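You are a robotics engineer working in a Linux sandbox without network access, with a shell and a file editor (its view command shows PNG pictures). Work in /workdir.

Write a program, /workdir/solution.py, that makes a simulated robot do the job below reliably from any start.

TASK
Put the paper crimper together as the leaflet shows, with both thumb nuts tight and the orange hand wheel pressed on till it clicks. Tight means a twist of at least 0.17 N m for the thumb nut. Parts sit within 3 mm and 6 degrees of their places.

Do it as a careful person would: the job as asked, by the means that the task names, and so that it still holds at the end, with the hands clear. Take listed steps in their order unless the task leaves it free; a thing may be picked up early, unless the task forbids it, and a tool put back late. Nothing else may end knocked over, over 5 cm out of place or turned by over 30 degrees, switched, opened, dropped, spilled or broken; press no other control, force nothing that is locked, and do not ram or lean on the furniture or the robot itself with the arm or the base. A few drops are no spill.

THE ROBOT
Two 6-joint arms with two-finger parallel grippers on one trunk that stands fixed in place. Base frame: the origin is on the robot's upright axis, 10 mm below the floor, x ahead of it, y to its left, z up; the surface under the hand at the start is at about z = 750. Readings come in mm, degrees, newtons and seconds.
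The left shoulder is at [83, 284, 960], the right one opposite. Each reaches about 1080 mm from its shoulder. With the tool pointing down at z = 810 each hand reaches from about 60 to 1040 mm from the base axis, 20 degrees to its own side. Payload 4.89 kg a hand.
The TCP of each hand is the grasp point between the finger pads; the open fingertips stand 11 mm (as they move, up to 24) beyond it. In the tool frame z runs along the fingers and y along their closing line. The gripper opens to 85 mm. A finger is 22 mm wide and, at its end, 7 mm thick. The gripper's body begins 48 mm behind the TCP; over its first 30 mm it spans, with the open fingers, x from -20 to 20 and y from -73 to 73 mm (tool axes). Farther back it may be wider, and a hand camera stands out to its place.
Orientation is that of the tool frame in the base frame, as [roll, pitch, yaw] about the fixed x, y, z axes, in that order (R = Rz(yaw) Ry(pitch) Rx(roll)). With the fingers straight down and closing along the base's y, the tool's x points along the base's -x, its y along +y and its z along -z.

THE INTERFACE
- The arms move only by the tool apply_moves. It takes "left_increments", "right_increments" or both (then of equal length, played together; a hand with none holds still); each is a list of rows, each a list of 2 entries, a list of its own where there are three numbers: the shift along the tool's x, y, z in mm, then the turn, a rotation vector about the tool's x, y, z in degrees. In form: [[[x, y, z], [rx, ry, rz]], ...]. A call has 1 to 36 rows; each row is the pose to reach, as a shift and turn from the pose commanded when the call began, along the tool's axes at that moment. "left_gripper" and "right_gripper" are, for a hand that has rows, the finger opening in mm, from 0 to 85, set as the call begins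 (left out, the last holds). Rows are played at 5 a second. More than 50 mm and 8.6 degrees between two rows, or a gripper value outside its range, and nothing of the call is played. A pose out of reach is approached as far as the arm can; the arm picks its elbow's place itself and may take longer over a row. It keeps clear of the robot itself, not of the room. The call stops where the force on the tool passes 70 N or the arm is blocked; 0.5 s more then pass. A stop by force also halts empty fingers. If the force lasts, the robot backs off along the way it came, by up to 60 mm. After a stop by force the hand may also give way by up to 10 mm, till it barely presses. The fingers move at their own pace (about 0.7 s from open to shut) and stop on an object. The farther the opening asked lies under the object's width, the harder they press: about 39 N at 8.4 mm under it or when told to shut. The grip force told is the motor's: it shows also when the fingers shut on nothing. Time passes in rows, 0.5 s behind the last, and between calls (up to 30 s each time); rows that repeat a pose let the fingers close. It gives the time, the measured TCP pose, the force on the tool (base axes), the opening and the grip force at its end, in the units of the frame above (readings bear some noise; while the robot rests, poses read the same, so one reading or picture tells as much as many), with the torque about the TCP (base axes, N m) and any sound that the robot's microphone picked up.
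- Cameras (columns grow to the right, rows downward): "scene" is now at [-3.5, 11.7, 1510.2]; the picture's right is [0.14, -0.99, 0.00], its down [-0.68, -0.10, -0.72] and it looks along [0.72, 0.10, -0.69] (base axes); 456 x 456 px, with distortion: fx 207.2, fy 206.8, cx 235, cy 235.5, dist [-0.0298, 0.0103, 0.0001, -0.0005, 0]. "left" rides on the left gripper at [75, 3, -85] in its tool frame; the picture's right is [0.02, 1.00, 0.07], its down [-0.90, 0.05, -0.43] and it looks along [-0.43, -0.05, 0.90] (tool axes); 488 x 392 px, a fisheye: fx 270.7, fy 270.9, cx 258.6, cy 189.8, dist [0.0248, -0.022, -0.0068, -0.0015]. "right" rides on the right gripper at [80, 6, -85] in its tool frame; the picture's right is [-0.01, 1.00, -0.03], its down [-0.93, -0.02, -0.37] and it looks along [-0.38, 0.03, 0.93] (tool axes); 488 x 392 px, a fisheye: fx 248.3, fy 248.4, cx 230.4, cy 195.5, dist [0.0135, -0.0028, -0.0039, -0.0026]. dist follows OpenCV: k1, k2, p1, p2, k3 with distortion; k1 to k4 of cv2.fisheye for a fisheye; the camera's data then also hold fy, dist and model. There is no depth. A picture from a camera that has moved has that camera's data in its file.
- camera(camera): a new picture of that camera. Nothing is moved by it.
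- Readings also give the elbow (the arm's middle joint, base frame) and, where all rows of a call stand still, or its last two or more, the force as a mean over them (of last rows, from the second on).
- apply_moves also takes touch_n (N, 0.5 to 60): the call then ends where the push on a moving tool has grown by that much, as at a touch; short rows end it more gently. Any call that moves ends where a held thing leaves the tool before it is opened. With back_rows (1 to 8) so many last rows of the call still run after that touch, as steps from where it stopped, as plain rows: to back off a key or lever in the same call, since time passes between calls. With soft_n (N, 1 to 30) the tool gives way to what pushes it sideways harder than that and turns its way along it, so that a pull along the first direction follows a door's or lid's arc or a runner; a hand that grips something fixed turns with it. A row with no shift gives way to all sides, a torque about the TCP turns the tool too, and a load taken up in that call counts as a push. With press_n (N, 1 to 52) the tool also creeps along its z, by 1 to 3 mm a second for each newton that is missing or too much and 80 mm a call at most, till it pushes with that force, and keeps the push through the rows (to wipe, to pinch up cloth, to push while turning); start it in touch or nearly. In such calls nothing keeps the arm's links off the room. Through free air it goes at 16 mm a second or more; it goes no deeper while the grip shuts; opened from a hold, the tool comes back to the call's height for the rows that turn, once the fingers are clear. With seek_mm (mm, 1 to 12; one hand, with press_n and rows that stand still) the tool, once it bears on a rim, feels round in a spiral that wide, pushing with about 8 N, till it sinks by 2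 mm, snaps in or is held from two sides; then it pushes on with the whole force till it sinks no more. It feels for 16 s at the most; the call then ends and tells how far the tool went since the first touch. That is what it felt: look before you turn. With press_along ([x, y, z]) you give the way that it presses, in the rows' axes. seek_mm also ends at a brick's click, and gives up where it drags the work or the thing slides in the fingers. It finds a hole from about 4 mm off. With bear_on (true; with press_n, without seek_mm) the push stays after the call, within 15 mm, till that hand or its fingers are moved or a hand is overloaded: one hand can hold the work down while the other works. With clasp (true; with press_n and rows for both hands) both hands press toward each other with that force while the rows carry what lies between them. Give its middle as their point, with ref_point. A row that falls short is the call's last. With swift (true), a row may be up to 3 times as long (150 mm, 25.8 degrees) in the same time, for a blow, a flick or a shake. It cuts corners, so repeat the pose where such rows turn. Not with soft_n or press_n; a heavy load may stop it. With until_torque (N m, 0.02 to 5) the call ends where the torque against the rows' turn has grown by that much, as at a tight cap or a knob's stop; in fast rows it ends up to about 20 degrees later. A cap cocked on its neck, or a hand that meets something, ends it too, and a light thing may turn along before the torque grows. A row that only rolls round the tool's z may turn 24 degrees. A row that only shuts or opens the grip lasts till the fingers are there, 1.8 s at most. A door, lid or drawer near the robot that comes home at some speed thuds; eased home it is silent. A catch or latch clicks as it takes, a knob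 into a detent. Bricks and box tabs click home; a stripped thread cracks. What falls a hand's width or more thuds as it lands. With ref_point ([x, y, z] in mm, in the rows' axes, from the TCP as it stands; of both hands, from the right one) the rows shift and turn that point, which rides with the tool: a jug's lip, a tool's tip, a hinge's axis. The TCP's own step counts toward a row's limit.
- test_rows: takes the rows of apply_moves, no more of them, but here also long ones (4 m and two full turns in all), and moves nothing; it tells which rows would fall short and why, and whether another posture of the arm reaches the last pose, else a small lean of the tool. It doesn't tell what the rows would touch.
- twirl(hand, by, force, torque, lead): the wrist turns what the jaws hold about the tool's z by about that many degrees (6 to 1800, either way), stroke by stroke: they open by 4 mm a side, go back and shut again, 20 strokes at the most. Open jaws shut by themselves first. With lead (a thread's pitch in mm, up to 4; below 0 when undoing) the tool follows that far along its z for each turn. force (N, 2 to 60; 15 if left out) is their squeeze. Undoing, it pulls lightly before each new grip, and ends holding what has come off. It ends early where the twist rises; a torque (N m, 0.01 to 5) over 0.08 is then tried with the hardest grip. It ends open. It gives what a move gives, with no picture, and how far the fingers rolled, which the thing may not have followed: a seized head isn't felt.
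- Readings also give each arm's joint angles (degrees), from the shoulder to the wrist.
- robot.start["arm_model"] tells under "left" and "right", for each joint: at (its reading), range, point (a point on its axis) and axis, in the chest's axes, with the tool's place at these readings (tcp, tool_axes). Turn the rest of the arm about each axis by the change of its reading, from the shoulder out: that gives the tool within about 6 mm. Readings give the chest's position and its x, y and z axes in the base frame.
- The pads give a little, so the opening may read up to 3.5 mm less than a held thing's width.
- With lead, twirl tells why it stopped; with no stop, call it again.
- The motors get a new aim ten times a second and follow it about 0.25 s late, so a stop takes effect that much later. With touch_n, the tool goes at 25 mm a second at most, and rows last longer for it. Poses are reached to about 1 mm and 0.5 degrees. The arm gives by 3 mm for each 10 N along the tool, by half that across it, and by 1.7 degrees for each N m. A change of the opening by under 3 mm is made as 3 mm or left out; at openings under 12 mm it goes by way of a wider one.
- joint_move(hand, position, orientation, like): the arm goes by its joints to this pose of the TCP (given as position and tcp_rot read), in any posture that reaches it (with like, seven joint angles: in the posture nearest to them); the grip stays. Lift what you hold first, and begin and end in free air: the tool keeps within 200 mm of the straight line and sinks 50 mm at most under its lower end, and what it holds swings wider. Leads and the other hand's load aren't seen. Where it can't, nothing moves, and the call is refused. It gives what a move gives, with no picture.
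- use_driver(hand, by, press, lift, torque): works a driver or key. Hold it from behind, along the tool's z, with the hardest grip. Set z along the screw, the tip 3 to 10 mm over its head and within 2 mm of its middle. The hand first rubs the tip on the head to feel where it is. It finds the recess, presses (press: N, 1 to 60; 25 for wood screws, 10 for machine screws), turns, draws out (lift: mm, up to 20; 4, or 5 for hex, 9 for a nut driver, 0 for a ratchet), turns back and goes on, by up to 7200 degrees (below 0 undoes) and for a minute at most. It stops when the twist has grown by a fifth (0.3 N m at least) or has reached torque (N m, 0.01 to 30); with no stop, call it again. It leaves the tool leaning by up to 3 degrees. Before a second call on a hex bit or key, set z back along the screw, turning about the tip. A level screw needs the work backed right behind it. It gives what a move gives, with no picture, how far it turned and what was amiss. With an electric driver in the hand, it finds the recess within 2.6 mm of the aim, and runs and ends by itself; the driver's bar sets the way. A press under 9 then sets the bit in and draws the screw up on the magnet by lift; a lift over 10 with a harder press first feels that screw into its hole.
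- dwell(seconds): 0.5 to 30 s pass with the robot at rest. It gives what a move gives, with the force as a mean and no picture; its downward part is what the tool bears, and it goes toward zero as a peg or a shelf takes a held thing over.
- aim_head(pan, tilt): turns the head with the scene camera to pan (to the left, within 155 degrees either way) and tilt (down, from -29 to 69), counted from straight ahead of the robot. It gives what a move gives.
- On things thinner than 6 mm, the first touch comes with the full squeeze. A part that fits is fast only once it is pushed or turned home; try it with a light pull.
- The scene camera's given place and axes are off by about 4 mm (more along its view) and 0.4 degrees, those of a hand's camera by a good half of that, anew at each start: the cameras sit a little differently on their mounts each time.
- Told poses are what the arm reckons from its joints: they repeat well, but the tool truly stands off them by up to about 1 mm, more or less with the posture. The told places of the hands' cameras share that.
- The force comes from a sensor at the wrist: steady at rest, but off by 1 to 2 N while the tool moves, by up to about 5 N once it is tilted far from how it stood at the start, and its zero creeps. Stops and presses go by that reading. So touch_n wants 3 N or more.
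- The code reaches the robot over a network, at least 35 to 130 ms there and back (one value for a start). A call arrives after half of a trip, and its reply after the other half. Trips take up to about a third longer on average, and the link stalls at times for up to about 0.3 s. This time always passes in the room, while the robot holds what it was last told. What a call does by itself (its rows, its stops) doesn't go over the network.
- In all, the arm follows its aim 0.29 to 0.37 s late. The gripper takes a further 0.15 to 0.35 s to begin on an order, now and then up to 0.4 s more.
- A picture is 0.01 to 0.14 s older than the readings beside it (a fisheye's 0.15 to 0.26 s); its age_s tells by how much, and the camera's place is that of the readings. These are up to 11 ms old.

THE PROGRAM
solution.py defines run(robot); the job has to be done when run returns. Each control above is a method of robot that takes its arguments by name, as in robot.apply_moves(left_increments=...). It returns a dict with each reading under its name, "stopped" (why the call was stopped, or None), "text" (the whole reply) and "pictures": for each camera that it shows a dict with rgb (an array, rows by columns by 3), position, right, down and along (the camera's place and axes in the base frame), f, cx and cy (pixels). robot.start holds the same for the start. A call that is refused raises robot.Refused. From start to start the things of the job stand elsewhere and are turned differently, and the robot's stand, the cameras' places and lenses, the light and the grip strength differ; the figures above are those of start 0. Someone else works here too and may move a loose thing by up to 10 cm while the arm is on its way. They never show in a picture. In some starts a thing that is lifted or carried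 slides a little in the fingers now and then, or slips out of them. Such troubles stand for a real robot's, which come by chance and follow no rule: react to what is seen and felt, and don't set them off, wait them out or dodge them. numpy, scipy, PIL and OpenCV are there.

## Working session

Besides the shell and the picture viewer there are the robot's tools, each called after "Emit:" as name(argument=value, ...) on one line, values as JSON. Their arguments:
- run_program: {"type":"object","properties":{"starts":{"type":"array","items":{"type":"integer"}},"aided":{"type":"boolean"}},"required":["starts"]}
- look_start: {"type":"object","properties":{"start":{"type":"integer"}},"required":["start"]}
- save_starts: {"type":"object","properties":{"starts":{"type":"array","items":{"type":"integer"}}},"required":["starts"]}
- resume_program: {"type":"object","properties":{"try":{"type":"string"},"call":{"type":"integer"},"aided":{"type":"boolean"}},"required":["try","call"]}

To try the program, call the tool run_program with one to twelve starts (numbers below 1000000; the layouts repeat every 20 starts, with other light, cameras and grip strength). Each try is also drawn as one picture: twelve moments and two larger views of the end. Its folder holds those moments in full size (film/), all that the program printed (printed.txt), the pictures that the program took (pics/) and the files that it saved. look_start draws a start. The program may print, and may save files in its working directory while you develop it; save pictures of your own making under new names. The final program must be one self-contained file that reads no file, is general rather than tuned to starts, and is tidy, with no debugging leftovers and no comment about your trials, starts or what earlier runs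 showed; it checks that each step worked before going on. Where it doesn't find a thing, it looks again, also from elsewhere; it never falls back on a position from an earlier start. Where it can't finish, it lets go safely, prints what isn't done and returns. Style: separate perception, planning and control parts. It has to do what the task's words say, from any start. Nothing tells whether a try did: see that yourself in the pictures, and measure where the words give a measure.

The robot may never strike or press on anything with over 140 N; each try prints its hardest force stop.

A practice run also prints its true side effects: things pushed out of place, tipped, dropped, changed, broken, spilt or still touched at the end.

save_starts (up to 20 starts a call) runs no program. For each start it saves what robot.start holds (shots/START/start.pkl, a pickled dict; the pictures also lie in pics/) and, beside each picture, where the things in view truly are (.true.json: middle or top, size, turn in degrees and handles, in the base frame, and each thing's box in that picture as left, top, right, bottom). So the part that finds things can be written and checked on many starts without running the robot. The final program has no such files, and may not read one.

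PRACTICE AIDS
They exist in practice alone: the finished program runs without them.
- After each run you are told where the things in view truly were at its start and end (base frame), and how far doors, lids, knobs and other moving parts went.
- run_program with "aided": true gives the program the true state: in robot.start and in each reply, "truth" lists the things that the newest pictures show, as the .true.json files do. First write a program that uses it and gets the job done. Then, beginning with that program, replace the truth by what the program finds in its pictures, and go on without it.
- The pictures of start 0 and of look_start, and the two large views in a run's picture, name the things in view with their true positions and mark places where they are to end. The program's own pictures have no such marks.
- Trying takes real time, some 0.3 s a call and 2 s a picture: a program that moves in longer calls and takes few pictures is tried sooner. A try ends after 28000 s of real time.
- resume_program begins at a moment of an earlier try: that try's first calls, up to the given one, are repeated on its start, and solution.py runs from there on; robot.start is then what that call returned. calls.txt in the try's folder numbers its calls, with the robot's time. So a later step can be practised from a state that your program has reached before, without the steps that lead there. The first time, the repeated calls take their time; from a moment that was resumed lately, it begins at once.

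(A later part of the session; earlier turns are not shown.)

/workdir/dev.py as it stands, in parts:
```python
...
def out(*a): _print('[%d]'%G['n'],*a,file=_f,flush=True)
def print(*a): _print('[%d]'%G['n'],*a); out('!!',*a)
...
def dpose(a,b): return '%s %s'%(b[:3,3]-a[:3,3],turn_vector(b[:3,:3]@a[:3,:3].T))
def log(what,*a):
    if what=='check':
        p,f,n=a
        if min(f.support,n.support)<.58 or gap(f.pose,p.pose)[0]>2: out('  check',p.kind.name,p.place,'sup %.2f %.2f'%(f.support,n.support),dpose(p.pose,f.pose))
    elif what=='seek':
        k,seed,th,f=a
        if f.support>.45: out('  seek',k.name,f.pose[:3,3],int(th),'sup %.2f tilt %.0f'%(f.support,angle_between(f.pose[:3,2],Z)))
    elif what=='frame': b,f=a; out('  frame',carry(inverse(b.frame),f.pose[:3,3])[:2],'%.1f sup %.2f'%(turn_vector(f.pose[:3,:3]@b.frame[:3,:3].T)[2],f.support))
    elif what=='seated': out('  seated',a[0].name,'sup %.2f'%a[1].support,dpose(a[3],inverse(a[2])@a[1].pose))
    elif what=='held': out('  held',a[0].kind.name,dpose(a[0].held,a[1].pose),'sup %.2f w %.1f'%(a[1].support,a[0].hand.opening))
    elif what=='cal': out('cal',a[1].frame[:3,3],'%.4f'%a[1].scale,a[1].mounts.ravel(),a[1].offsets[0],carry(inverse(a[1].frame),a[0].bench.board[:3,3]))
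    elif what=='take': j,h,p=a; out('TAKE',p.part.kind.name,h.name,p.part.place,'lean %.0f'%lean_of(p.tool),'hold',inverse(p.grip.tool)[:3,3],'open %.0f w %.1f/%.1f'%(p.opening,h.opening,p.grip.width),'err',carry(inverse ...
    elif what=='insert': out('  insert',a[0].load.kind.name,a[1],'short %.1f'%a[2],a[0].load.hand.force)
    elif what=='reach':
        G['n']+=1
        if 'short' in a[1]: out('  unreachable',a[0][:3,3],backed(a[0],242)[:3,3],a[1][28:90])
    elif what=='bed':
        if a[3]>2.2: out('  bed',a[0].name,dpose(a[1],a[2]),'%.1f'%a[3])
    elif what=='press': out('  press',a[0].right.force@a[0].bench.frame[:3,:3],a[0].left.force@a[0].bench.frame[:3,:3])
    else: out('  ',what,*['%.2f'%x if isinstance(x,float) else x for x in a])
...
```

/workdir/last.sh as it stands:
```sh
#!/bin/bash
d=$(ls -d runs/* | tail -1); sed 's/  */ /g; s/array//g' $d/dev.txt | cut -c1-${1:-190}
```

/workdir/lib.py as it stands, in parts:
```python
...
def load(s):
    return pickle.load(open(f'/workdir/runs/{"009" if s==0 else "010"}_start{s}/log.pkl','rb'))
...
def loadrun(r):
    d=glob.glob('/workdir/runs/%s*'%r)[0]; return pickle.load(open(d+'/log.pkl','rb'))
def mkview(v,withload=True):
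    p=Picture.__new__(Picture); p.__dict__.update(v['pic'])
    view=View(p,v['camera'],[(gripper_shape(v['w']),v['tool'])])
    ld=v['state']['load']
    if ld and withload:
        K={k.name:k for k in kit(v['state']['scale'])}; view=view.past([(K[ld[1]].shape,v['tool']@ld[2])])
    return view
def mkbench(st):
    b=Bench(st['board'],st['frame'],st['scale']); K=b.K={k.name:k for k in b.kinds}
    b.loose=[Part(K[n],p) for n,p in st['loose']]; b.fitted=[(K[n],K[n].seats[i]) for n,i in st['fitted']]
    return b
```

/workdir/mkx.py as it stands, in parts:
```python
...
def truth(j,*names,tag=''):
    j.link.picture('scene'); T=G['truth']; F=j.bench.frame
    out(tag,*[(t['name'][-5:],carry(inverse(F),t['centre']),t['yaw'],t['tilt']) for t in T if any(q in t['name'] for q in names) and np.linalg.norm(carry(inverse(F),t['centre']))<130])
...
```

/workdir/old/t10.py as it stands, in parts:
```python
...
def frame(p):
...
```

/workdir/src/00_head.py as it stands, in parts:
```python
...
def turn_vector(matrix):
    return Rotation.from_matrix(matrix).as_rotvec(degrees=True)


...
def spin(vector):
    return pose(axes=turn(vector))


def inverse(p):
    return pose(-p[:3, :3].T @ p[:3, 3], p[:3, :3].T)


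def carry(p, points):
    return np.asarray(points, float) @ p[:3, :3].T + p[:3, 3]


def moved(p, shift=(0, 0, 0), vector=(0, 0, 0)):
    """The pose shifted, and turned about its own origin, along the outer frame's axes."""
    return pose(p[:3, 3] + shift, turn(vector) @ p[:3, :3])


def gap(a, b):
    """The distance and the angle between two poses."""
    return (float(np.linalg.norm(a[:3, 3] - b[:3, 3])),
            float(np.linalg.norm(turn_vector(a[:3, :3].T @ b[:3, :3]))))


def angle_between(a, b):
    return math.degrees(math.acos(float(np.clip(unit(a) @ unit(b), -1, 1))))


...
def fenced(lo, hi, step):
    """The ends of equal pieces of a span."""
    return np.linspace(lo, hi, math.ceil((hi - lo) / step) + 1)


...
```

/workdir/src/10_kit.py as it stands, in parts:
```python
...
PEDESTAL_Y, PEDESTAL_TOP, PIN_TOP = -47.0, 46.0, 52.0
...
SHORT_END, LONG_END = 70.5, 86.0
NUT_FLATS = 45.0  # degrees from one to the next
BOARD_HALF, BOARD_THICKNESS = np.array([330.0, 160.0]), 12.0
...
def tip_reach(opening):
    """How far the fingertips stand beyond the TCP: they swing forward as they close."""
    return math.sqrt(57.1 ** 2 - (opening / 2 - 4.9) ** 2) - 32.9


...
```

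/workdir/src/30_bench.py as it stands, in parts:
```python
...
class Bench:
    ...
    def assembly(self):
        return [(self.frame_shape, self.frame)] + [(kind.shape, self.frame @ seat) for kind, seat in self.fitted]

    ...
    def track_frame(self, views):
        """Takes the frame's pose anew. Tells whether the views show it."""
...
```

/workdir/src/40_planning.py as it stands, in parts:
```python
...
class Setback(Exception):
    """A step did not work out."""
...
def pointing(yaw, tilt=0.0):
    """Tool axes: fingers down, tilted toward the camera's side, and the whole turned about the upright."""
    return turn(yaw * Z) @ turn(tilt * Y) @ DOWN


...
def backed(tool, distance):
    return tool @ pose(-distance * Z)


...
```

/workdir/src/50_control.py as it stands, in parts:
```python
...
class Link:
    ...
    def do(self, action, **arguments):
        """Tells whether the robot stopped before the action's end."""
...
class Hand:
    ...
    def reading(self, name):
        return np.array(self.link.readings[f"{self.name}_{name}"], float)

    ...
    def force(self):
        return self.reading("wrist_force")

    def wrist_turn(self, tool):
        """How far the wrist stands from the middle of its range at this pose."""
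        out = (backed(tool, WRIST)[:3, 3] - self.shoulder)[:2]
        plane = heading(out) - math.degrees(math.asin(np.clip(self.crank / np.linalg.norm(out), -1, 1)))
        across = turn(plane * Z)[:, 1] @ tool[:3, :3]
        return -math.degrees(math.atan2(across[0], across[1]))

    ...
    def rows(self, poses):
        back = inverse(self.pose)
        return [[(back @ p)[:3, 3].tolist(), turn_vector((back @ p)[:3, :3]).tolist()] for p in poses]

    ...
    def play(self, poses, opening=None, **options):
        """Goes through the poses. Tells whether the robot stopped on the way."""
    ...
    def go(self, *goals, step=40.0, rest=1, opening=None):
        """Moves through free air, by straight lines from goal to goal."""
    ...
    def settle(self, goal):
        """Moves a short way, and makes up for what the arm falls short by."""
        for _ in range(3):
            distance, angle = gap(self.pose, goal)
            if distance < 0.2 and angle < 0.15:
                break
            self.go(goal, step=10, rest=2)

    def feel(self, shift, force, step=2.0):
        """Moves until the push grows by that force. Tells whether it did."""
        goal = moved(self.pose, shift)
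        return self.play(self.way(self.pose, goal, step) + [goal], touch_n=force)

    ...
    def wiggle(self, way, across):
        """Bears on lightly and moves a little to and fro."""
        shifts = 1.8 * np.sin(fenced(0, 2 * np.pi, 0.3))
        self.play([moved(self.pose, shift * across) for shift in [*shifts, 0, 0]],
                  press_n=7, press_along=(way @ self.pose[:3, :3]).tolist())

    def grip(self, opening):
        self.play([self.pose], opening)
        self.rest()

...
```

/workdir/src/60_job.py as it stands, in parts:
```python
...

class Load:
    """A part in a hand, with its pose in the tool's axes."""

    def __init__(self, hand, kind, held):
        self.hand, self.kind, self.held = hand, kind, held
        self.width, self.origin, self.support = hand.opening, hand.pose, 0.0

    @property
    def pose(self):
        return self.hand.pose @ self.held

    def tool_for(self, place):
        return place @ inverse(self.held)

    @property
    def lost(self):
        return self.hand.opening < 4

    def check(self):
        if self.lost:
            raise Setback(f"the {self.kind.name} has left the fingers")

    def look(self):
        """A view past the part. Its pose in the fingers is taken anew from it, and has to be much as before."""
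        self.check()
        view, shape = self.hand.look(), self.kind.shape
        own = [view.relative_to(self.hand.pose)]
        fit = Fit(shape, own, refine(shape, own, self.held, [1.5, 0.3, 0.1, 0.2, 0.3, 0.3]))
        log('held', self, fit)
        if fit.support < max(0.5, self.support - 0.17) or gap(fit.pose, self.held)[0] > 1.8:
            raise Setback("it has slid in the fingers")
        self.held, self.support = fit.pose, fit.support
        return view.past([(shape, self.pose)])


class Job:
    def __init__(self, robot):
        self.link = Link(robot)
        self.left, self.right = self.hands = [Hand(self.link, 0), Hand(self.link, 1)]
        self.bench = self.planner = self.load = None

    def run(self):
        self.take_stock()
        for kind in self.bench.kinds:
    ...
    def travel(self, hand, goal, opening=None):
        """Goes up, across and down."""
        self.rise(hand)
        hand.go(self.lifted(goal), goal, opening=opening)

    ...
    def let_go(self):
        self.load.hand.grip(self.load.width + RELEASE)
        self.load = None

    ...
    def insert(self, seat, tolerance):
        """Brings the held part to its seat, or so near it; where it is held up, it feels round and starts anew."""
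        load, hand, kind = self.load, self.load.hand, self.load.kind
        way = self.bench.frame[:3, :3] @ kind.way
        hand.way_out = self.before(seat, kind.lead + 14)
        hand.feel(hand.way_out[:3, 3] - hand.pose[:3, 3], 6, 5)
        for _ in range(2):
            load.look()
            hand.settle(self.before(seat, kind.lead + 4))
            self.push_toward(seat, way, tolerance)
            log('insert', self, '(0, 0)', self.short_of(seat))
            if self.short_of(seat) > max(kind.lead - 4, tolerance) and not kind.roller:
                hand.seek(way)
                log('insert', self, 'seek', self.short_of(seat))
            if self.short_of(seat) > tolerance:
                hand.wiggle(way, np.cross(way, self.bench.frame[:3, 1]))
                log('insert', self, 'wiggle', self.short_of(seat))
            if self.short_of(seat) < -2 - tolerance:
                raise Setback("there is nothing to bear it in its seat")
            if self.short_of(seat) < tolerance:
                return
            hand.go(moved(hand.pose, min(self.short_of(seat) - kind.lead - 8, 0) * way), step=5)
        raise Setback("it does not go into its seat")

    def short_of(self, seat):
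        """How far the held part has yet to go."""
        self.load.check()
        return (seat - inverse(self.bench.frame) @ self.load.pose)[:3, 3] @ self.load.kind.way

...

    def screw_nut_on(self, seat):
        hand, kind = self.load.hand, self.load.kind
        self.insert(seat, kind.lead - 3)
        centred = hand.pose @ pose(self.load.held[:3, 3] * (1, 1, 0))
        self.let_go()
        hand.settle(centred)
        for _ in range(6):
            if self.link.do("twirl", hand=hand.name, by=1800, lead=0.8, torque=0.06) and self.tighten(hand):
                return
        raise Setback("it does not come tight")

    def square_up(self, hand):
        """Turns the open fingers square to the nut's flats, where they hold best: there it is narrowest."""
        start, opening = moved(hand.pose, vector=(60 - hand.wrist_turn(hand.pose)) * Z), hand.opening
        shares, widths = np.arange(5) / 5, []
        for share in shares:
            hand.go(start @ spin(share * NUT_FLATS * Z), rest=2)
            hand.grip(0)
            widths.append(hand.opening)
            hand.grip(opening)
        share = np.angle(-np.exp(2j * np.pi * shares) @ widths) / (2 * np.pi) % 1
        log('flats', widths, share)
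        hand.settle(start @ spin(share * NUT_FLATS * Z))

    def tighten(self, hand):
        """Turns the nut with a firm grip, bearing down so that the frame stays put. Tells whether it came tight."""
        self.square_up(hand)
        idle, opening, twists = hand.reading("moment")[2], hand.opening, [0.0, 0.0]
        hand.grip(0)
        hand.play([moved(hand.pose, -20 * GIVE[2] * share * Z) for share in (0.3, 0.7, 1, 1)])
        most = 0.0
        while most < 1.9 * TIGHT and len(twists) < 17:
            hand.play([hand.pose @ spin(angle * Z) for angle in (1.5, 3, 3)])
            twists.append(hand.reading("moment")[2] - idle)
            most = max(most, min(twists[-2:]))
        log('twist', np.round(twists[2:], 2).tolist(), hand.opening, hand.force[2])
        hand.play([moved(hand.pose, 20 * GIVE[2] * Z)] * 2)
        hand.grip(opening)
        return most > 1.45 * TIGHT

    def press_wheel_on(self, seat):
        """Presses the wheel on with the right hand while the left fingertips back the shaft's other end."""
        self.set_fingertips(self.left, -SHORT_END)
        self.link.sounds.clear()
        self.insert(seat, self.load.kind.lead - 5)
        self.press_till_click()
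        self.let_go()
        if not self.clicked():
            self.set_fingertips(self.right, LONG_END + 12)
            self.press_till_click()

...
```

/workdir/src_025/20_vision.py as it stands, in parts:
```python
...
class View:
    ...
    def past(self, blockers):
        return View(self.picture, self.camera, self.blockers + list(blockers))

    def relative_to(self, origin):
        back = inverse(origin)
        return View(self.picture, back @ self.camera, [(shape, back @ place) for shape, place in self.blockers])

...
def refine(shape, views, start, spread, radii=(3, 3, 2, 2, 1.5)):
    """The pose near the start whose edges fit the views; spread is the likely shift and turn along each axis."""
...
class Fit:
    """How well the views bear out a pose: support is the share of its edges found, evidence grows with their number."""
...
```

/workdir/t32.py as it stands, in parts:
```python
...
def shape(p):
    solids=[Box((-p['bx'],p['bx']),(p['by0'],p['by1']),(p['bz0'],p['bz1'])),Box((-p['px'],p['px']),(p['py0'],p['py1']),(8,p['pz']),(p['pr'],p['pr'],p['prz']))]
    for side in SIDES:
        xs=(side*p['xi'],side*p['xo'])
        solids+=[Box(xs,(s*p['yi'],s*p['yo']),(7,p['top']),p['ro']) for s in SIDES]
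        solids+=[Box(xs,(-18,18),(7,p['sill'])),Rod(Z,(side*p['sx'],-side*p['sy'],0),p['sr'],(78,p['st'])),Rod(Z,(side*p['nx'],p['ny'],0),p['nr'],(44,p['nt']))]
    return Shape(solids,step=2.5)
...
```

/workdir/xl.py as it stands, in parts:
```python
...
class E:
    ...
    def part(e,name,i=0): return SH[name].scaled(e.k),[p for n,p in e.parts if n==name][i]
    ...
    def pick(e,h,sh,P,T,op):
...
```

```bash
cd /workdir && cat > t48.py <<'E'
from lib import *
for r in sys.argv[1:]:
    D=loadrun(r); print(r); rows=[]; prev=None
    for v in D['views']:
        st=v['state']
        if not v['truth'] or st['scale']==1: continue
        if not st['load']: prev=None; continue
        B=mkbench(st); F=B.frame
        k=B.K[st['load'][1]]; P=v['tool']@st['load'][2]
        if v['arm']!=st['load'][0]: continue
        c=carry(P,(k.shape.lo+k.shape.hi)/2); t=min(v['truth'],key=lambda t:np.linalg.norm(c-t['centre']))
        fr=[t for t in v['truth'] if 'frame' in t['name']]
        if prev is None: rows.append([k.name,v['arm'],st['load'][2][:3,3].copy(),(c-t['centre'])@v['tool'][:3,:3],[],[],None]); prev=1; continue
        if not fr: continue
        fe=(carry(F,B.scale*np.array([0,-14,49.75]))-fr[0]['centre'])
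        rows[-1][4].append((c-t['centre'])); rows[-1][5].append(fe); rows[-1][6]=(st['load'][2][:3,3]-rows[-1][2],v['tool'][:3,:3])
    for n,a,h,e0,e,fe,x in rows[:16]:
        if e: print('  %-14s'%n,a,'pick(tool)',e0.round(1),'dheld',x[0].round(1)[:2],'part(base)',np.mean(e,0).round(1),'frame',np.mean(fe,0).round(1),'diff(tool)',((np.mean(e,0)-np.mean(fe,0))@x[1]).round(1)[:2],'tx',x[1][:2,0].round())
E
python t48.py 026_start7 026_start8 026_start9 | sed 's/  */ /g'; grep " cal " runs/026*/dev.txt
```

```text
026_start7
 feed plate 1 pick(tool) [0.1 0.1 0.4] dheld [-0.5 0.3] part(base) [-0.7 0.5 0.3] frame [0. 0.6 0.4] diff(tool) [0.1 0.7] tx [-0. -1.]
 brass bearing 1 pick(tool) [ 0.4 -0.1 -0.2] dheld [-0.6 0.2] part(base) [0.4 0.1 0.2] frame [0.4 0.7 0.4] diff(tool) [-0. -0.5] tx [-1. 0.]
 brass bearing 0 pick(tool) [-0. -0.5 -0.2] dheld [-0.9 0. ] part(base) [0.4 0.5 0. ] frame [0.4 0.7 0.4] diff(tool) [-0. -0.3] tx [-1. 0.]
 long roller 0 pick(tool) [-0.2 -0.4 0.4] dheld [-0.7 -0.1] part(base) [ 0.1 -0.2 -0.2] frame [0.3 0.8 0.4] diff(tool) [-0.9 -0.2] tx [0. 1.]
 white bearing 0 pick(tool) [-0.3 0.3 -0.1] dheld [-0.4 0.2] part(base) [ 1. -0.2 -0.5] frame [0.1 0.6 0.4] diff(tool) [-0.9 -0.8] tx [-1. 0.]
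 white bearing 1 pick(tool) [-0.3 0.6 -0.1] dheld [-0.6 -0. ] part(base) [ 0.8 0.4 -0.4] frame [0.2 0.7 0.4] diff(tool) [-0.5 -0.3] tx [-1. 0.]
 short roller 0 pick(tool) [-0.7 0.3 0.3] dheld [0.4 0. ] part(base) [-0.5 0. 1.5] frame [0.2 0.2 0.4] diff(tool) [-0.1 -0.7] tx [0. 1.]
 black bearing 0 pick(tool) [-0.5 0. -0.2] dheld [-0.5 -0. ] part(base) [ 0.7 0.1 -0.1] frame [0.1 0.4 0.4] diff(tool) [-0.7 -0.3] tx [-1. 0.]
 black bearing 0 pick(tool) [ 0.3 0.3 -0.2] dheld [-0.6 -0.1] part(base) [ 0.2 -0.2 -0.3] frame [0.5 0.8 0.4] diff(tool) [ 0.2 -1. ] tx [-1. 0.]
 bridge 1 pick(tool) [-0.6 -0.2 -0.1] dheld [-0.1 0.1] part(base) [-0.3 0.1 0.2] frame [0.5 0.6 0.4] diff(tool) [0.5 0.8] tx [-0. -1.]
 thumb nut 1 pick(tool) [-0.5 -0.6 -0.2] dheld [-0. 0.4] part(base) [-0.2 0.7 0.5] frame [0.8 0.5 0.4] diff(tool) [-0.2 0.9] tx [-0. -1.]
 thumb nut 1 pick(tool) [ 0.2 0.4 -0.2] dheld [-0.6 0.3] part(base) [-0.2 0.5 -0.2] frame [0.1 0.3 0.4] diff(tool) [-0.1 0.3] tx [-0. -1.]
 hand wheel 1 pick(tool) [ 0.1 0.3 -0.2] dheld [-0.8 0.3] part(base) [ 0.4 -0.4 -0.9] frame [0.3 0.5 0.4] diff(tool) [-1.4 0.4] tx [0. 0.]
026_start8
 feed plate 1 pick(tool) [ 0.2 -0.3 0. ] dheld [-0.1 -0. ] part(base) [ 0.3 -0.6 -0.3] frame [-0.1 -0.1 -0.1] diff(tool) [ 0.5 -0.4] tx [ 0. -1.]
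 brass bearing 0 pick(tool) [ 0.1 -0.3 0.4] dheld [-0.2 -0. ] part(base) [0.9 0.1 0.2] frame [ 0.2 0. -0.1] diff(tool) [-0.7 0. ] tx [-1. -0.]
 brass bearing 0 pick(tool) [0.2 0.4 0.4] dheld [-0.7 -0.1] part(base) [ 0.1 0.1 -0.1] frame [-0.1 0.1 -0.1] diff(tool) [-0.1 -0. ] tx [-1. -0.]
 long roller 0 pick(tool) [-1.1 0.3 0.2] dheld [-0.9 -0.1] part(base) [-0.3 -1.1 -0.5] frame [-0.1 0.3 -0.1] diff(tool) [-1.3 -0.2] tx [-0. 1.]
 white bearing 0 pick(tool) [ 0.5 -0.2 0.6] dheld [-1. -0.1] part(base) [ 0.9 -0.2 0. ] frame [ 0.1 0. -0.1] diff(tool) [-0.8 -0.2] tx [-1. -0.]
 white bearing 0 pick(tool) [-0.5 -0. 0.6] dheld [-0. 0.1] part(base) [ 1. 0. -0.1] frame [-0.4 -0.1 -0.1] diff(tool) [-1.3 0. ] tx [-1. -0.]
 white bearing 0 pick(tool) [-0.6 -0.5 0.6] dheld [-0.2 0. ] part(base) [ 0.5 0.2 -0.1] frame [-0. -0.6 -0.1] diff(tool) [-0.6 0.7] tx [-1. -0.]
 white bearing 0 pick(tool) [ 0. -0. 0.6] dheld [-0.2 -0.1] part(base) [ 0.5 -0.1 -0.3] frame [-0.2 -0.3 -0.1] diff(tool) [-0.7 0.2] tx [-1. -0.]
 white bearing 0 pick(tool) [ 0.1 -0.5 0.6] dheld [-0.9 0. ] part(base) [0.9 0.1 0. ] frame [-0.3 -0.1 -0.1] diff(tool) [-1.2 0.2] tx [-1. -0.]
 white bearing 0 pick(tool) [0. 0.3 0.6] dheld [-0.6 -0.2] part(base) [ 0.4 -0.2 -0. ] frame [ 0.1 0.2 -0.1] diff(tool) [-0.2 -0.4] tx [-1. -0.]
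 white bearing 0 pick(tool) [-0.8 0.3 0.6] dheld [-0.1 -0.2] part(base) [ 0.5 -0. -0.5] frame [ 0. 0.3 -0.1] diff(tool) [-0.4 -0.3] tx [-1. -0.]
 short roller 0 pick(tool) [-0.5 -0. 0.3] dheld [-0.3 0.3] part(base) [ 0.4 -1.5 -0.3] frame [ 0. 0.5 -0.1] diff(tool) [-2. 0.2] tx [-0. 1.]
 black bearing 1 pick(tool) [-0.2 -0. 0.4] dheld [ 0. -0.2] part(base) [ 0.3 -0.4 -0. ] frame [ 0. 0.4 -0.1] diff(tool) [-0.2 -0.8] tx [-1. -0.]
 black bearing 0 pick(tool) [0.3 0.4 0.4] dheld [-1.1 -0.1] part(base) [0.5 0.2 0.1] frame [ 0.1 0.1 -0.1] diff(tool) [-0.4 0. ] tx [-1. -0.]
 black bearing 0 pick(tool) [0.6 0.1 0.4] dheld [-1.5 -0.2] part(base) [ 0.7 -0.2 -0.3] frame [ 0. 0.2 -0.1] diff(tool) [-0.6 -0.5] tx [-1. -0.]
 black bearing 0 pick(tool) [0. 0.5 0.4] dheld [-0.8 -0.3] part(base) [ 1. -0.1 0.1] frame [-0.1 -0.6 -0.1] diff(tool) [-1.1 0.4] tx [-1. -0.]
026_start9
 feed plate 1 pick(tool) [ 0.3 -0.7 -0.1] dheld [-0.5 0.3] part(base) [-0.5 0.2 0.2] frame [0.3 0.3 0.6] diff(tool) [0.1 0.8] tx [ 0. -1.]
 brass bearing 0 pick(tool) [-0.4 -0.4 0.2] dheld [-0.6 0.2] part(base) [ 0.8 -0. 0.2] frame [0.4 0.4 0.6] diff(tool) [-0.4 -0.5] tx [-1. -0.]
 brass bearing 0 pick(tool) [-0.4 -0.2 0.2] dheld [-0.3 0.1] part(base) [0.3 0.1 0.1] frame [0.4 0. 0.6] diff(tool) [0.1 0.1] tx [-1. -0.]
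 long roller 0 pick(tool) [-0.4 0.3 -0.2] dheld [-0.9 0.1] part(base) [-0. -1. -0.3] frame [0.5 0.2 0.6] diff(tool) [-1.2 -0.5] tx [-0. 1.]
 white bearing 1 pick(tool) [-0.5 0.3 0.3] dheld [-0.2 0.5] part(base) [0.6 0.2 0.1] frame [0.5 0.3 0.6] diff(tool) [-0.1 -0.1] tx [-1. -0.]
 white bearing 0 pick(tool) [-0.4 0.2 0.3] dheld [-0.5 0.3] part(base) [ 1. 0.1 -0.2] frame [0.4 0.3 0.6] diff(tool) [-0.6 -0.2] tx [-1. -0.]
 short roller 0 pick(tool) [ 0.3 -0.4 0.3] dheld [-0.5 0.2] part(base) [ 0. -0.3 -0.9] frame [0.4 0.3 0.6] diff(tool) [-0.6 -0.4] tx [-0. 1.]
 black bearing 0 pick(tool) [-0.3 -0.3 0.2] dheld [-0.9 0.2] part(base) [ 1.1 0.2 -0.1] frame [0.4 0.2 0.6] diff(tool) [-0.7 0. ] tx [-1. -0.]
 black bearing 0 pick(tool) [0.3 0.1 0.2] dheld [-1.1 0.3] part(base) [ 1.1 -0.1 0.1] frame [0.4 0.4 0.6] diff(tool) [-0.7 -0.5] tx [-1. -0.]
 bridge 1 pick(tool) [-0.5 0.1 0.3] dheld [-0.1 0.5] part(base) [-0.3 -0.1 -0. ] frame [0.3 0.3 0.6] diff(tool) [0.4 0.6] tx [ 0. -1.]
 thumb nut 1 pick(tool) [0.3 0.4 0.2] dheld [-0.1 0.1] part(base) [0.4 0.3 0.7] frame [0.4 0.3 0.6] diff(tool) [-0. -0.] tx [ 0. -1.]
 thumb nut 1 pick(tool) [ 0.3 -0.5 0.2] dheld [-0.4 0.6] part(base) [-0.5 0.1 0.3] frame [0.3 0.1 0.6] diff(tool) [-0.1 0.8] tx [ 0. -1.]
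 hand wheel 1 pick(tool) [ 0. -0. 0.3] dheld [-0. 0.2] part(base) [ 0.3 -0.8 -0.3] frame [-0.6 0.4 0.6] diff(tool) [-1.3 0.9] tx [-0. 0.]
runs/026_start7/dev.txt:[50] cal [533.8 -25.6 750.3] 0.9868 [ 1.5  2.8  2.  -0.   0.5  0.   0.1 -0.9  1.2  0.1 -0.2  0.1] [0.3 0.2 0.1] [ -0.1 -39.6  -0. ]
runs/026_start8/dev.txt:[50] cal [598.4   1.5 743.9] 0.9653 [-0.4 -2.7 -1.  -0.1 -0.   0.1  1.1 -0.2  0.4  0.1  0.3  0.1] [-0.3  0.  -0.2] [ -0.  -38.8  -0. ]
runs/026_start9/dev.txt:[50] cal [575.   16.6 757. ] 0.9769 [-3.1 -0.1  0.2 -0.1  0.2  0.2  0.9  1.5 -0.5  0.3  0.2  0.1] [-0.1  0.2  0. ] [  0.  -39.2  -0. ]
```

```bash
cd /workdir && python - <<'E'
import re
p='src/60_job.py'; s=open(p).read()
a=s.index('class Load:'); b=s.index('class Job:')
s=s[:a]+'''class Load:
    """A part in a hand, with its pose in the tool's axes."""

    def __init__(self, hand, kind, held):
        self.hand, self.kind, self.held = hand, kind, held
        self.width, self.origin, self.first_sight = hand.opening, hand.pose, None

    @property
    def pose(self):
        return self.hand.pose @ self.held

    def tool_for(self, place):
        return place @ inverse(self.held)

    @property
    def lost(self):
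        return self.hand.opening < self.width - 2.5

    def check(self):
        if self.lost:
            raise Setback(f"the {self.kind.name} has left the fingers")

    def look(self):
        """A view past the part, which has to sit in the fingers as it did at first."""
        self.check()
        view, shape = self.hand.look(), self.kind.shape
        own = [view.relative_to(self.hand.pose)]
        before = self.first_sight.pose if self.first_sight else self.held
        fit = Fit(shape, own, refine(shape, own, before, [1.5, 0.3, 0.1, 0.2, 0.3, 0.3]))
        self.first_sight = self.first_sight or fit
        log('held', self, fit, before)
        if fit.support < max(0.5, self.first_sight.support - 0.17) or gap(fit.pose, before)[0] > 1.8:
            raise Setback("it has slid in the fingers")
        return view.past([(shape, self.pose)])


'''+s[b:]
a=s.index('    def screw_nut_on'); b=s.index('    def press_wheel_on')
s=s[:a]+'''    def screw_nut_on(self, seat):
        hand, kind = self.load.hand, self.load.kind
        self.hold_down(self.hands[1 - hand.arm])
        self.insert(seat, kind.lead - 3)
        centred = hand.pose @ pose(self.load.held[:3, 3] * (1, 1, 0))
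        self.let_go()
        hand.settle(centred)
        for _ in range(6):
            if self.link.do("twirl", hand=hand.name, by=1800, lead=0.8, torque=0.06) and self.tighten(hand):
                return
        raise Setback("it does not come tight")

    def hold_down(self, hand):
        """Bears on the feed plate with the shut fingertips, so that neither it nor the frame can move."""
        top = self.bench.frame @ pose(self.bench.scale * np.array([0, PEDESTAL_Y, PIN_TOP]), pointing(90 - 20 * hand.side, -52))
        over = moved(top, 7 * Z) @ pose((-11, 0, -tip_reach(0)))
        self.travel(hand, backed(over, 70), 0)
        hand.way_out = hand.pose
        hand.go(over, step=15)
        hand.settle(over)
        if not hand.feel(-12 * Z, 4):
            raise Setback("the feed plate is not under the fingertips")
        hand.bear_down(20)

    def tighten(self, hand):
        """Turns the nut on step by step, and tells whether it came tight. Gripped harder than need be, it chatters."""
        start, opening, tight = moved(hand.pose, vector=(45 - hand.wrist_turn(hand.pose)) * Z), hand.opening, False
        for squeeze in (4, 5.5, 8):
            hand.go(start)
            hand.settle(start)
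            idle, twists = hand.reading("moment")[2], [0.0, 0.0]
            hand.grip(NUT_FLATS * self.bench.scale - squeeze)
            ff = []
            while len(twists) < 24 and not tight:
                hand.play([hand.pose @ spin(angle * Z) for angle in (1.5, 3, 3)])
                twists.append(hand.reading("moment")[2] - idle)
                tight = min(twists[-2:]) > 1.6 * TIGHT
                ff.append(int(hand.reading("finger_force")))
            log('twist', squeeze, np.round(twists[2:], 2).tolist(), ff)
            hand.grip(opening)
            if tight or max(twists) < 0.3 * TIGHT:
                break
        return tight

'''+s[b:]
s=s.replace('''            if self.short_of(seat) > tolerance:
                hand.wiggle(way, np.cross(way, self.bench.frame[:3, 1]))''','''            if self.short_of(seat) > tolerance or kind.roller:
                hand.wiggle(way, np.cross(way, self.bench.frame[:3, 1]) * (3.8 if kind.roller else 2.2))''')
s=s.replace("return self.hand.opening < self.width - 2.5","return self.hand.opening < 4")
open(p,'w').write(s)
p='src/50_control.py'; s=open(p).read()
s=s.replace('''        shifts = 1.8 * np.sin(fenced(0, 2 * np.pi, 0.3))
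        self.play([moved(self.pose, shift * across) for shift in [*shifts, 0, 0]],
                  press_n=7, press_along=(way @ self.pose[:3, :3]).tolist())
''','''        self.play([moved(self.pose, share * across) for share in [*np.sin(fenced(0, 2 * np.pi, 0.25)), 0, 0]],
                  press_n=6, press_along=(way @ self.pose[:3, :3]).tolist())

    def bear_down(self, force):
        """Pushes down, and keeps pushing till this hand is next moved."""
        self.play([self.pose] * 3, press_n=force, press_along=(-self.pose[2, :3]).tolist(), bear_on=True)
''')
open(p,'w').write(s)
p='src/10_kit.py'; s=open(p).read()
s=s.replace("NUT_FLATS = 45.0  # degrees from one to the next","NUT_FLATS = 23.3  # its least width")
open(p,'w').write(s)
p='dev.py'; s=open(p).read()
s=s.replace("dpose(a[0].held,a[1].pose),'sup %.2f w","dpose(a[2],a[1].pose),'sup %.2f w")
open(p,'w').write(s)
E
cat > x1.py <<'E'
def experiment(j):
    global TIGHT
    h=j.right; o=j.left; F=j.bench.frame; k=j.bench.scale
    def rep(tag):
        out(tag,'tcp',carry(inverse(F),h.pose[:3,3]),'w',h.opening,'F',h.force@F[:3,:3],'oF',o.force@F[:3,:3],'otcp',carry(inverse(F),o.pose[:3,3]))
        truth(j,'plate','nut')
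    j.hold_down(o); rep('held')
    out(j.tighten(h)); rep('t1')
    TIGHT=.25
    out(j.tighten(h)); rep('t2')
    out(j.link.sounds)
E
python mkx.py x1.py 026_start9 521
```

```text
(no output)
```

Emit:
resume_program(try="026_start9", call=521, aided=true)

```text
start 9: the program ran to its end; ended at 1297 s after 37 calls; force stops 0; side effects: crimper table is still touched; picture: runs/030_start9/film.png
truly, at the start (base frame, mm): brass bearing middle [459.0, 100.0, 764.0], turned 52.0 degrees; brass bearing middle [505.0, 210.0, 764.0], turned -58.0 degrees; white bearing middle [540.0, -106.0, 769.0], turned -178.0 degrees; white bearing middle [421.0, 150.0, 769.0], turned 44.0 degrees; black bearing middle [473.0, 296.0, 765.0], turned 102.0 degrees; black bearing middle [354.0, 46.0, 754.0], turned 20.0 degrees; long roller middle [575.0, 234.0, 772.0], turned 1.0 degrees; short roller middle [643.0, 243.0, 772.0], turned -179.0 degrees; crimper bridge middle [648.0, -223.0, 768.0], turned 118.0 degrees; feed plate middle [559.0, -185.0, 769.0], turned 84.0 degrees; hand wheel middle [477.0, -258.0, 767.0], turned 60.0 degrees; thumb nut middle [477.0, -19.0, 764.0], turned 167.0 degrees; thumb nut middle [451.0, -127.0, 764.0], turned -122.0 degrees; leaflet middle [831.0, -59.0, 878.0], turned -93.0 degrees; crimper frame middle [561.0, 16.0, 805.0], turned -89.0 degrees; blue project board middle [536.0, 16.0, 759.0], turned -89.0 degrees
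truly, at the end (base frame, mm): brass bearing middle [575.0, -44.0, 789.0], turned 91.0 degrees; brass bearing middle [572.0, 74.0, 789.0], turned -89.0 degrees; white bearing middle [572.0, 74.0, 808.0], turned 91.0 degrees; black bearing middle [572.0, 73.0, 827.0], turned 91.0 degrees; long roller middle [574.0, 8.0, 795.0], turned 1.0 degrees; crimper bridge middle [574.0, 15.0, 839.0], turned -88.0 degrees; feed plate middle [528.0, 14.0, 807.0], turned 91.0 degrees; hand wheel middle [477.0, -258.0, 767.0], turned 60.0 degrees; thumb nut middle [590.0, 74.0, 850.0], turned -49.0 degrees; thumb nut middle [557.0, -44.0, 850.0], turned 96.0 degrees; crimper frame middle [560.0, 14.0, 805.0], turned -89.0 degrees; blue project board middle [536.0, 16.0, 759.0], turned -89.0 degrees; leaflet middle [831.0, -59.0, 878.0], turned -93.0 degrees
```

```bash
cd /workdir && ./last.sh 300
```

```text
[528] held tcp [-59.4 17.7 116.8] w 36.0 F [-0.6 0.3 -0. ] oF [-8. -4.4 17.5] otcp [ -4.5 -58. 73.8]
[529] ('plate', ([ -0.3, -44.1, 50. ]), 91.0, 0) ('b nut', ([-59.5, 18.6, 93. ]), -24.0, 0) ('b nut', ([ 58.1, -15.8, 93. ]), 96.0, 0)
[540] twist 4 [0.19, 0.27, 0.17, 0.24, 0.41, 0.3] [32, 32, 32, 32, 32, 32]
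[542] True
[542] t1 tcp [-59.3 17.6 116.8] w 36.0 F [-0.6 -0.3 0. ] oF [-7.2 -3.7 19.9] otcp [ -4.3 -57.9 73.8]
[543] ('plate', ([ -0.3, -44.1, 50. ]), 91.0, 0) ('b nut', ([-59.5, 18.6, 93. ]), -41.0, 0) ('b nut', ([ 58.1, -15.8, 93. ]), 96.0, 0)
[555] twist 4 [0.07, 0.23, 0.37, 0.26, 0.47, 0.43] [25, 24, 25, 25, 25, 26]
[557] True
[557] t2 tcp [-59.3 17.5 117.2] w 36.0 F [-0.9 -0.1 -0.1] oF [-6.8 -3.5 19.5] otcp [ -4.2 -57.8 73.8]
[558] ('plate', ([ -0.3, -44.1, 50. ]), 91.0, 0) ('b nut', ([-59.5, 18.6, 93. ]), -49.0, 0) ('b nut', ([ 58.1, -15.8, 93. ]), 96.0, 0)
[558] []
```

```bash
cd /workdir && python - <<'E'
p='src/60_job.py'; s=open(p).read()
s=s.replace("tight = min(twists[-2:]) > 1.6 * TIGHT","tight = np.mean(twists[-3:]) > 1.8 * TIGHT")
s=s.replace("if tight or max(twists) < 0.3 * TIGHT:","if tight or np.mean(twists) < 0.2 * TIGHT:")
open(p,'w').write(s)
E
cat > t49.py <<'E'
from lib import *
for r in sys.argv[1:]:
    D=loadrun(r); V=D['views']; print(r); cnt={}
    for a,b in zip(V,V[1:]):
        st=b['state']
        if st['fitted'] and 'roller' in st['fitted'][-1][0] and a['state']['fitted']==st['fitted'] and b['n']-a['n']<=3 and not st['load']:
            B=mkbench(st); views=[mkview(a),mkview(b)]
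            if max(angle_between(v.camera[:3,2],carry(B.frame,(0,-10,45))-v.eye) for v in views)>3: continue
            kind,seat=B.fitted[-1]; cnt[kind.name]=cnt.get(kind.name,0)+1
            if cnt[kind.name]>3: continue
            B.track_frame(views)
            views=[v.past(B.assembly()[:-1]) for v in views]
            res=[]
            for l,rr in ((0,0),(1,0),(0,1),(1,1)):
                up=3.8; P=B.frame@moved(seat,((rr-l)*1.3,0,up*(l+rr)/2),np.degrees(up*(l-rr)/110)*Y)
                f=Fit(kind.shape,views,refine(kind.shape,views,P,[.7,.7,.05,.05,.05,.5],(2,2,1.5))); res.append('%.2f'%f.support)
            f=Fit(kind.shape,views,refine(kind.shape,views,B.frame@seat,[3,3,3,3,3,3],(3,3,2,2,2,1.5)))
            Q=inverse(B.frame@seat)@f.pose
            print(' ',b['n'],kind.name,*res,'free',Q[:3,3].round(1),turn_vector(Q[:3,:3])[1:].round(1),'%.2f'%f.support)
E
python t49.py 026_start8 026_start7 026_start9 025_start{1,2,3,4,5,6}
```

```text
026_start8
  173 long roller 0.68 0.73 0.64 0.70 free [-1.4  0.1  1.9] [ 1.9 -0.3] 0.73
  228 long roller 0.61 0.70 0.54 0.68 free [-1.2  0.4  1.7] [ 2.  -0.4] 0.70
  286 long roller 0.61 0.70 0.50 0.68 free [-1.4  0.4  1.8] [ 1.7 -0.4] 0.70
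  547 short roller 0.69 0.73 0.66 0.69 free [-0.9 -0.2  2. ] [2.4 0.3] 0.74
026_start7
  168 long roller 0.77 0.73 0.75 0.70 free [-0.1  0.3  0. ] [0. 0.] 0.77
  266 short roller 0.74 0.71 0.73 0.70 free [ 0.4 -0.3 -0.3] [-0.1  0. ] 0.74
026_start9
  173 long roller 0.69 0.65 0.63 0.62 free [-0.7  0.3 -0.7] [-0.4 -0.1] 0.69
  283 short roller 0.72 0.66 0.69 0.63 free [-0.2 -0.3 -0. ] [0.9 0.3] 0.72
025_start1
  169 long roller 0.71 0.62 0.66 0.59 free [-0.3 -0.4 -0.6] [-0.3  0. ] 0.72
  265 short roller 0.74 0.68 0.66 0.42 free [-0.8 -0.4 -0.7] [-0.  -0.1] 0.75
025_start2
  188 long roller 0.73 0.68 0.73 0.65 free [-0.3 -0.1  0.2] [-0.9 -0.2] 0.74
  301 short roller 0.71 0.66 0.67 0.42 free [ 0.  -0.7  0.2] [-0.3 -0.1] 0.71
025_start3
  169 long roller 0.76 0.68 0.69 0.64 free [-0.3 -0.4 -0.6] [-0.   0.2] 0.77
  262 short roller 0.72 0.67 0.68 0.64 free [-0.1 -0.1 -0.4] [0.2 0.1] 0.73
025_start4
  203 long roller 0.72 0.67 0.68 0.63 free [0.1 0.2 0.2] [-0.7 -0.4] 0.73
  300 short roller 0.69 0.66 0.63 0.62 free [-1.1 -0.1  0. ] [0.2 0.3] 0.69
025_start5
  172 long roller 0.68 0.62 0.63 0.60 free [-0.7  0.  -0.7] [-0.8  0.2] 0.68
  373 short roller 0.67 0.66 0.67 0.64 free [ 0.2  0.1 -0. ] [-0.6 -0.1] 0.68
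025_start6
  168 long roller 0.78 0.73 0.74 0.70 free [ 0.6 -0.4 -0.6] [-0. -0.] 0.79
  261 short roller 0.71 0.67 0.69 0.65 free [ 0.2 -0.3 -0.3] [ 0. -0.] 0.71
```

```bash
cd /workdir && cat > t49.py <<'E'
from lib import *
import collections
R=collections.defaultdict(list); PL=[]
for r in sys.argv[1:]:
    D=loadrun(r); V=D['views']; seen=set(); pl=[]
    for a,b in zip(V,V[1:]):
        st=b['state']
        if st['fitted'] and a['state']['fitted']==st['fitted'] and b['n']-a['n']<=3 and not st['load'] and len(st['fitted']) not in seen:
            B=mkbench(st); views=[mkview(a),mkview(b)]
            if max(angle_between(v.camera[:3,2],carry(B.frame,(0,-10,45))-v.eye) for v in views)>3: continue
            seen.add(len(st['fitted'])); B.track_frame(views)
            for i in {0,len(B.fitted)-1}:
                kind,seat=B.fitted[i]; A=B.assembly(); del A[i+1]
                vs=[v.past(A) for v in views]
                f=Fit(kind.shape,vs,refine(kind.shape,vs,B.frame@seat,[3,3,3,3,3,3],(3,3,2,2,2,1.5)))
                d=carry(inverse(B.frame)@f.pose,kind.shape.skin)-carry(seat,kind.shape.skin)
                ends=np.array([kind.shape.lo*X,kind.shape.hi*X]); e=carry(inverse(B.frame)@f.pose,ends)-carry(seat,ends)
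                row=(f.support,*gap(f.pose,B.frame@seat),(-e@kind.way).max())
                if i==len(B.fitted)-1: R[kind.name].append(row)
                else: pl.append('%.2f/%.1f'%row[:2])
    print(r,*pl)
np.set_printoptions(linewidth=220,precision=1)
for k,v in R.items():
    v=np.array(v); print(k,'sup',' '.join('%.2f'%x for x in np.sort(v[:,0])[:4]),'dist',np.sort(v[:,1])[-4:],'ang',np.sort(v[:,2])[-4:],'lift',np.sort(v[:,3])[-4:])
E
python t49.py 026_start8 026_start7 026_start9 025_start{1,2,3,4,5,6}
```

```text
026_start8 0.84/1.0 0.83/1.0 0.85/0.6 0.83/0.4 0.83/0.5 0.83/0.4 0.83/0.9
026_start7 0.76/1.5 0.84/0.8 0.83/0.6 0.82/0.8 0.75/0.9 0.81/0.7 0.82/0.8 0.85/0.9 0.77/1.1 0.25/1.5 0.19/2.9 0.21/2.5
026_start9 0.74/0.4 0.78/0.4 0.76/0.6 0.84/1.0 0.75/0.4 0.74/0.4 0.73/0.4 0.74/0.3 0.85/0.9 0.82/2.3 0.32/2.9 0.24/1.8
025_start1 0.80/0.8 0.81/0.6 0.78/0.8 0.78/0.6 0.79/0.9 0.79/0.8 0.79/0.7 0.78/0.6 0.81/1.3 0.80/0.8 0.81/0.8
025_start2 0.79/1.0 0.78/0.9 0.79/0.9 0.78/0.5 0.83/0.7 0.80/0.7 0.78/0.6 0.83/0.9 0.84/0.7 0.82/0.8 0.85/1.0 0.84/0.7
025_start3 0.85/1.4 0.87/1.2 0.86/1.2 0.80/0.9 0.84/1.3 0.88/1.2 0.78/0.7 0.85/1.1 0.80/1.1 0.80/1.0 0.77/1.1 0.79/1.0
025_start4 0.78/1.0 0.79/1.2 0.81/0.7 0.80/1.0 0.86/1.0 0.82/0.8 0.88/0.9 0.89/1.0 0.87/0.7 0.88/0.7 0.85/0.7 0.85/1.0
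025_start5 0.75/1.3 0.74/0.8 0.74/1.2 0.73/1.0 0.75/1.3 0.74/1.2 0.77/1.0 0.73/1.1 0.78/1.0 0.78/0.9 0.79/0.6 0.78/0.9
025_start6 0.80/0.8 0.77/0.4 0.78/1.2 0.79/0.9 0.80/1.0 0.79/0.8 0.77/0.9 0.74/1.1 0.82/1.3 0.79/1.2 0.84/1.5 0.82/1.5
feed plate sup 0.78 0.79 0.79 0.80 dist [1.  1.1 1.2 1.5] ang [0.8 1.  1.5 1.6] lift [-0.5 -0.3 -0.2  0.4]
brass bearing sup 0.78 0.80 0.81 0.81 dist [1.2 1.2 1.2 1.6] ang [2.  2.2 2.4 2.7] lift [-0.   0.2  0.3  0.7]
long roller sup 0.68 0.69 0.72 0.73 dist [0.9 1.  1.1 2.4] ang [0.8 0.8 0.9 1.9] lift [0.4 1.3 1.4 4.2]
white bearing sup 0.75 0.76 0.76 0.76 dist [0.8 1.  1.  1.1] ang [1.3 1.4 1.5 1.6] lift [0.7 0.7 0.7 0.7]
short roller sup 0.68 0.69 0.71 0.71 dist [0.7 1.2 1.2 2.2] ang [0.4 0.6 0.9 2.4] lift [0.5 0.7 1.1 4.8]
black bearing sup 0.71 0.72 0.74 0.75 dist [0.9 0.9 1.  1.1] ang [1.8 2.  2.1 2.4] lift [0.5 0.5 0.9 0.9]
bridge sup 0.71 0.71 0.72 0.72 dist [0.8 0.9 1.1 1.4] ang [0.5 0.6 0.6 0.8] lift [0.5 0.6 0.7 0.7]
thumb nut sup 0.80 0.82 0.82 0.82 dist [1.  1.2 1.2 2.2] ang [0.9 1.  1.  1.2] lift [0.4 0.5 0.5 0.8]
hand wheel sup 0.77 0.81 0.91 0.92 dist [0.8 1.  1.  1.3] ang [0.6 0.6 0.7 1.8] lift [0.5 0.7 0.8 1.6]
```

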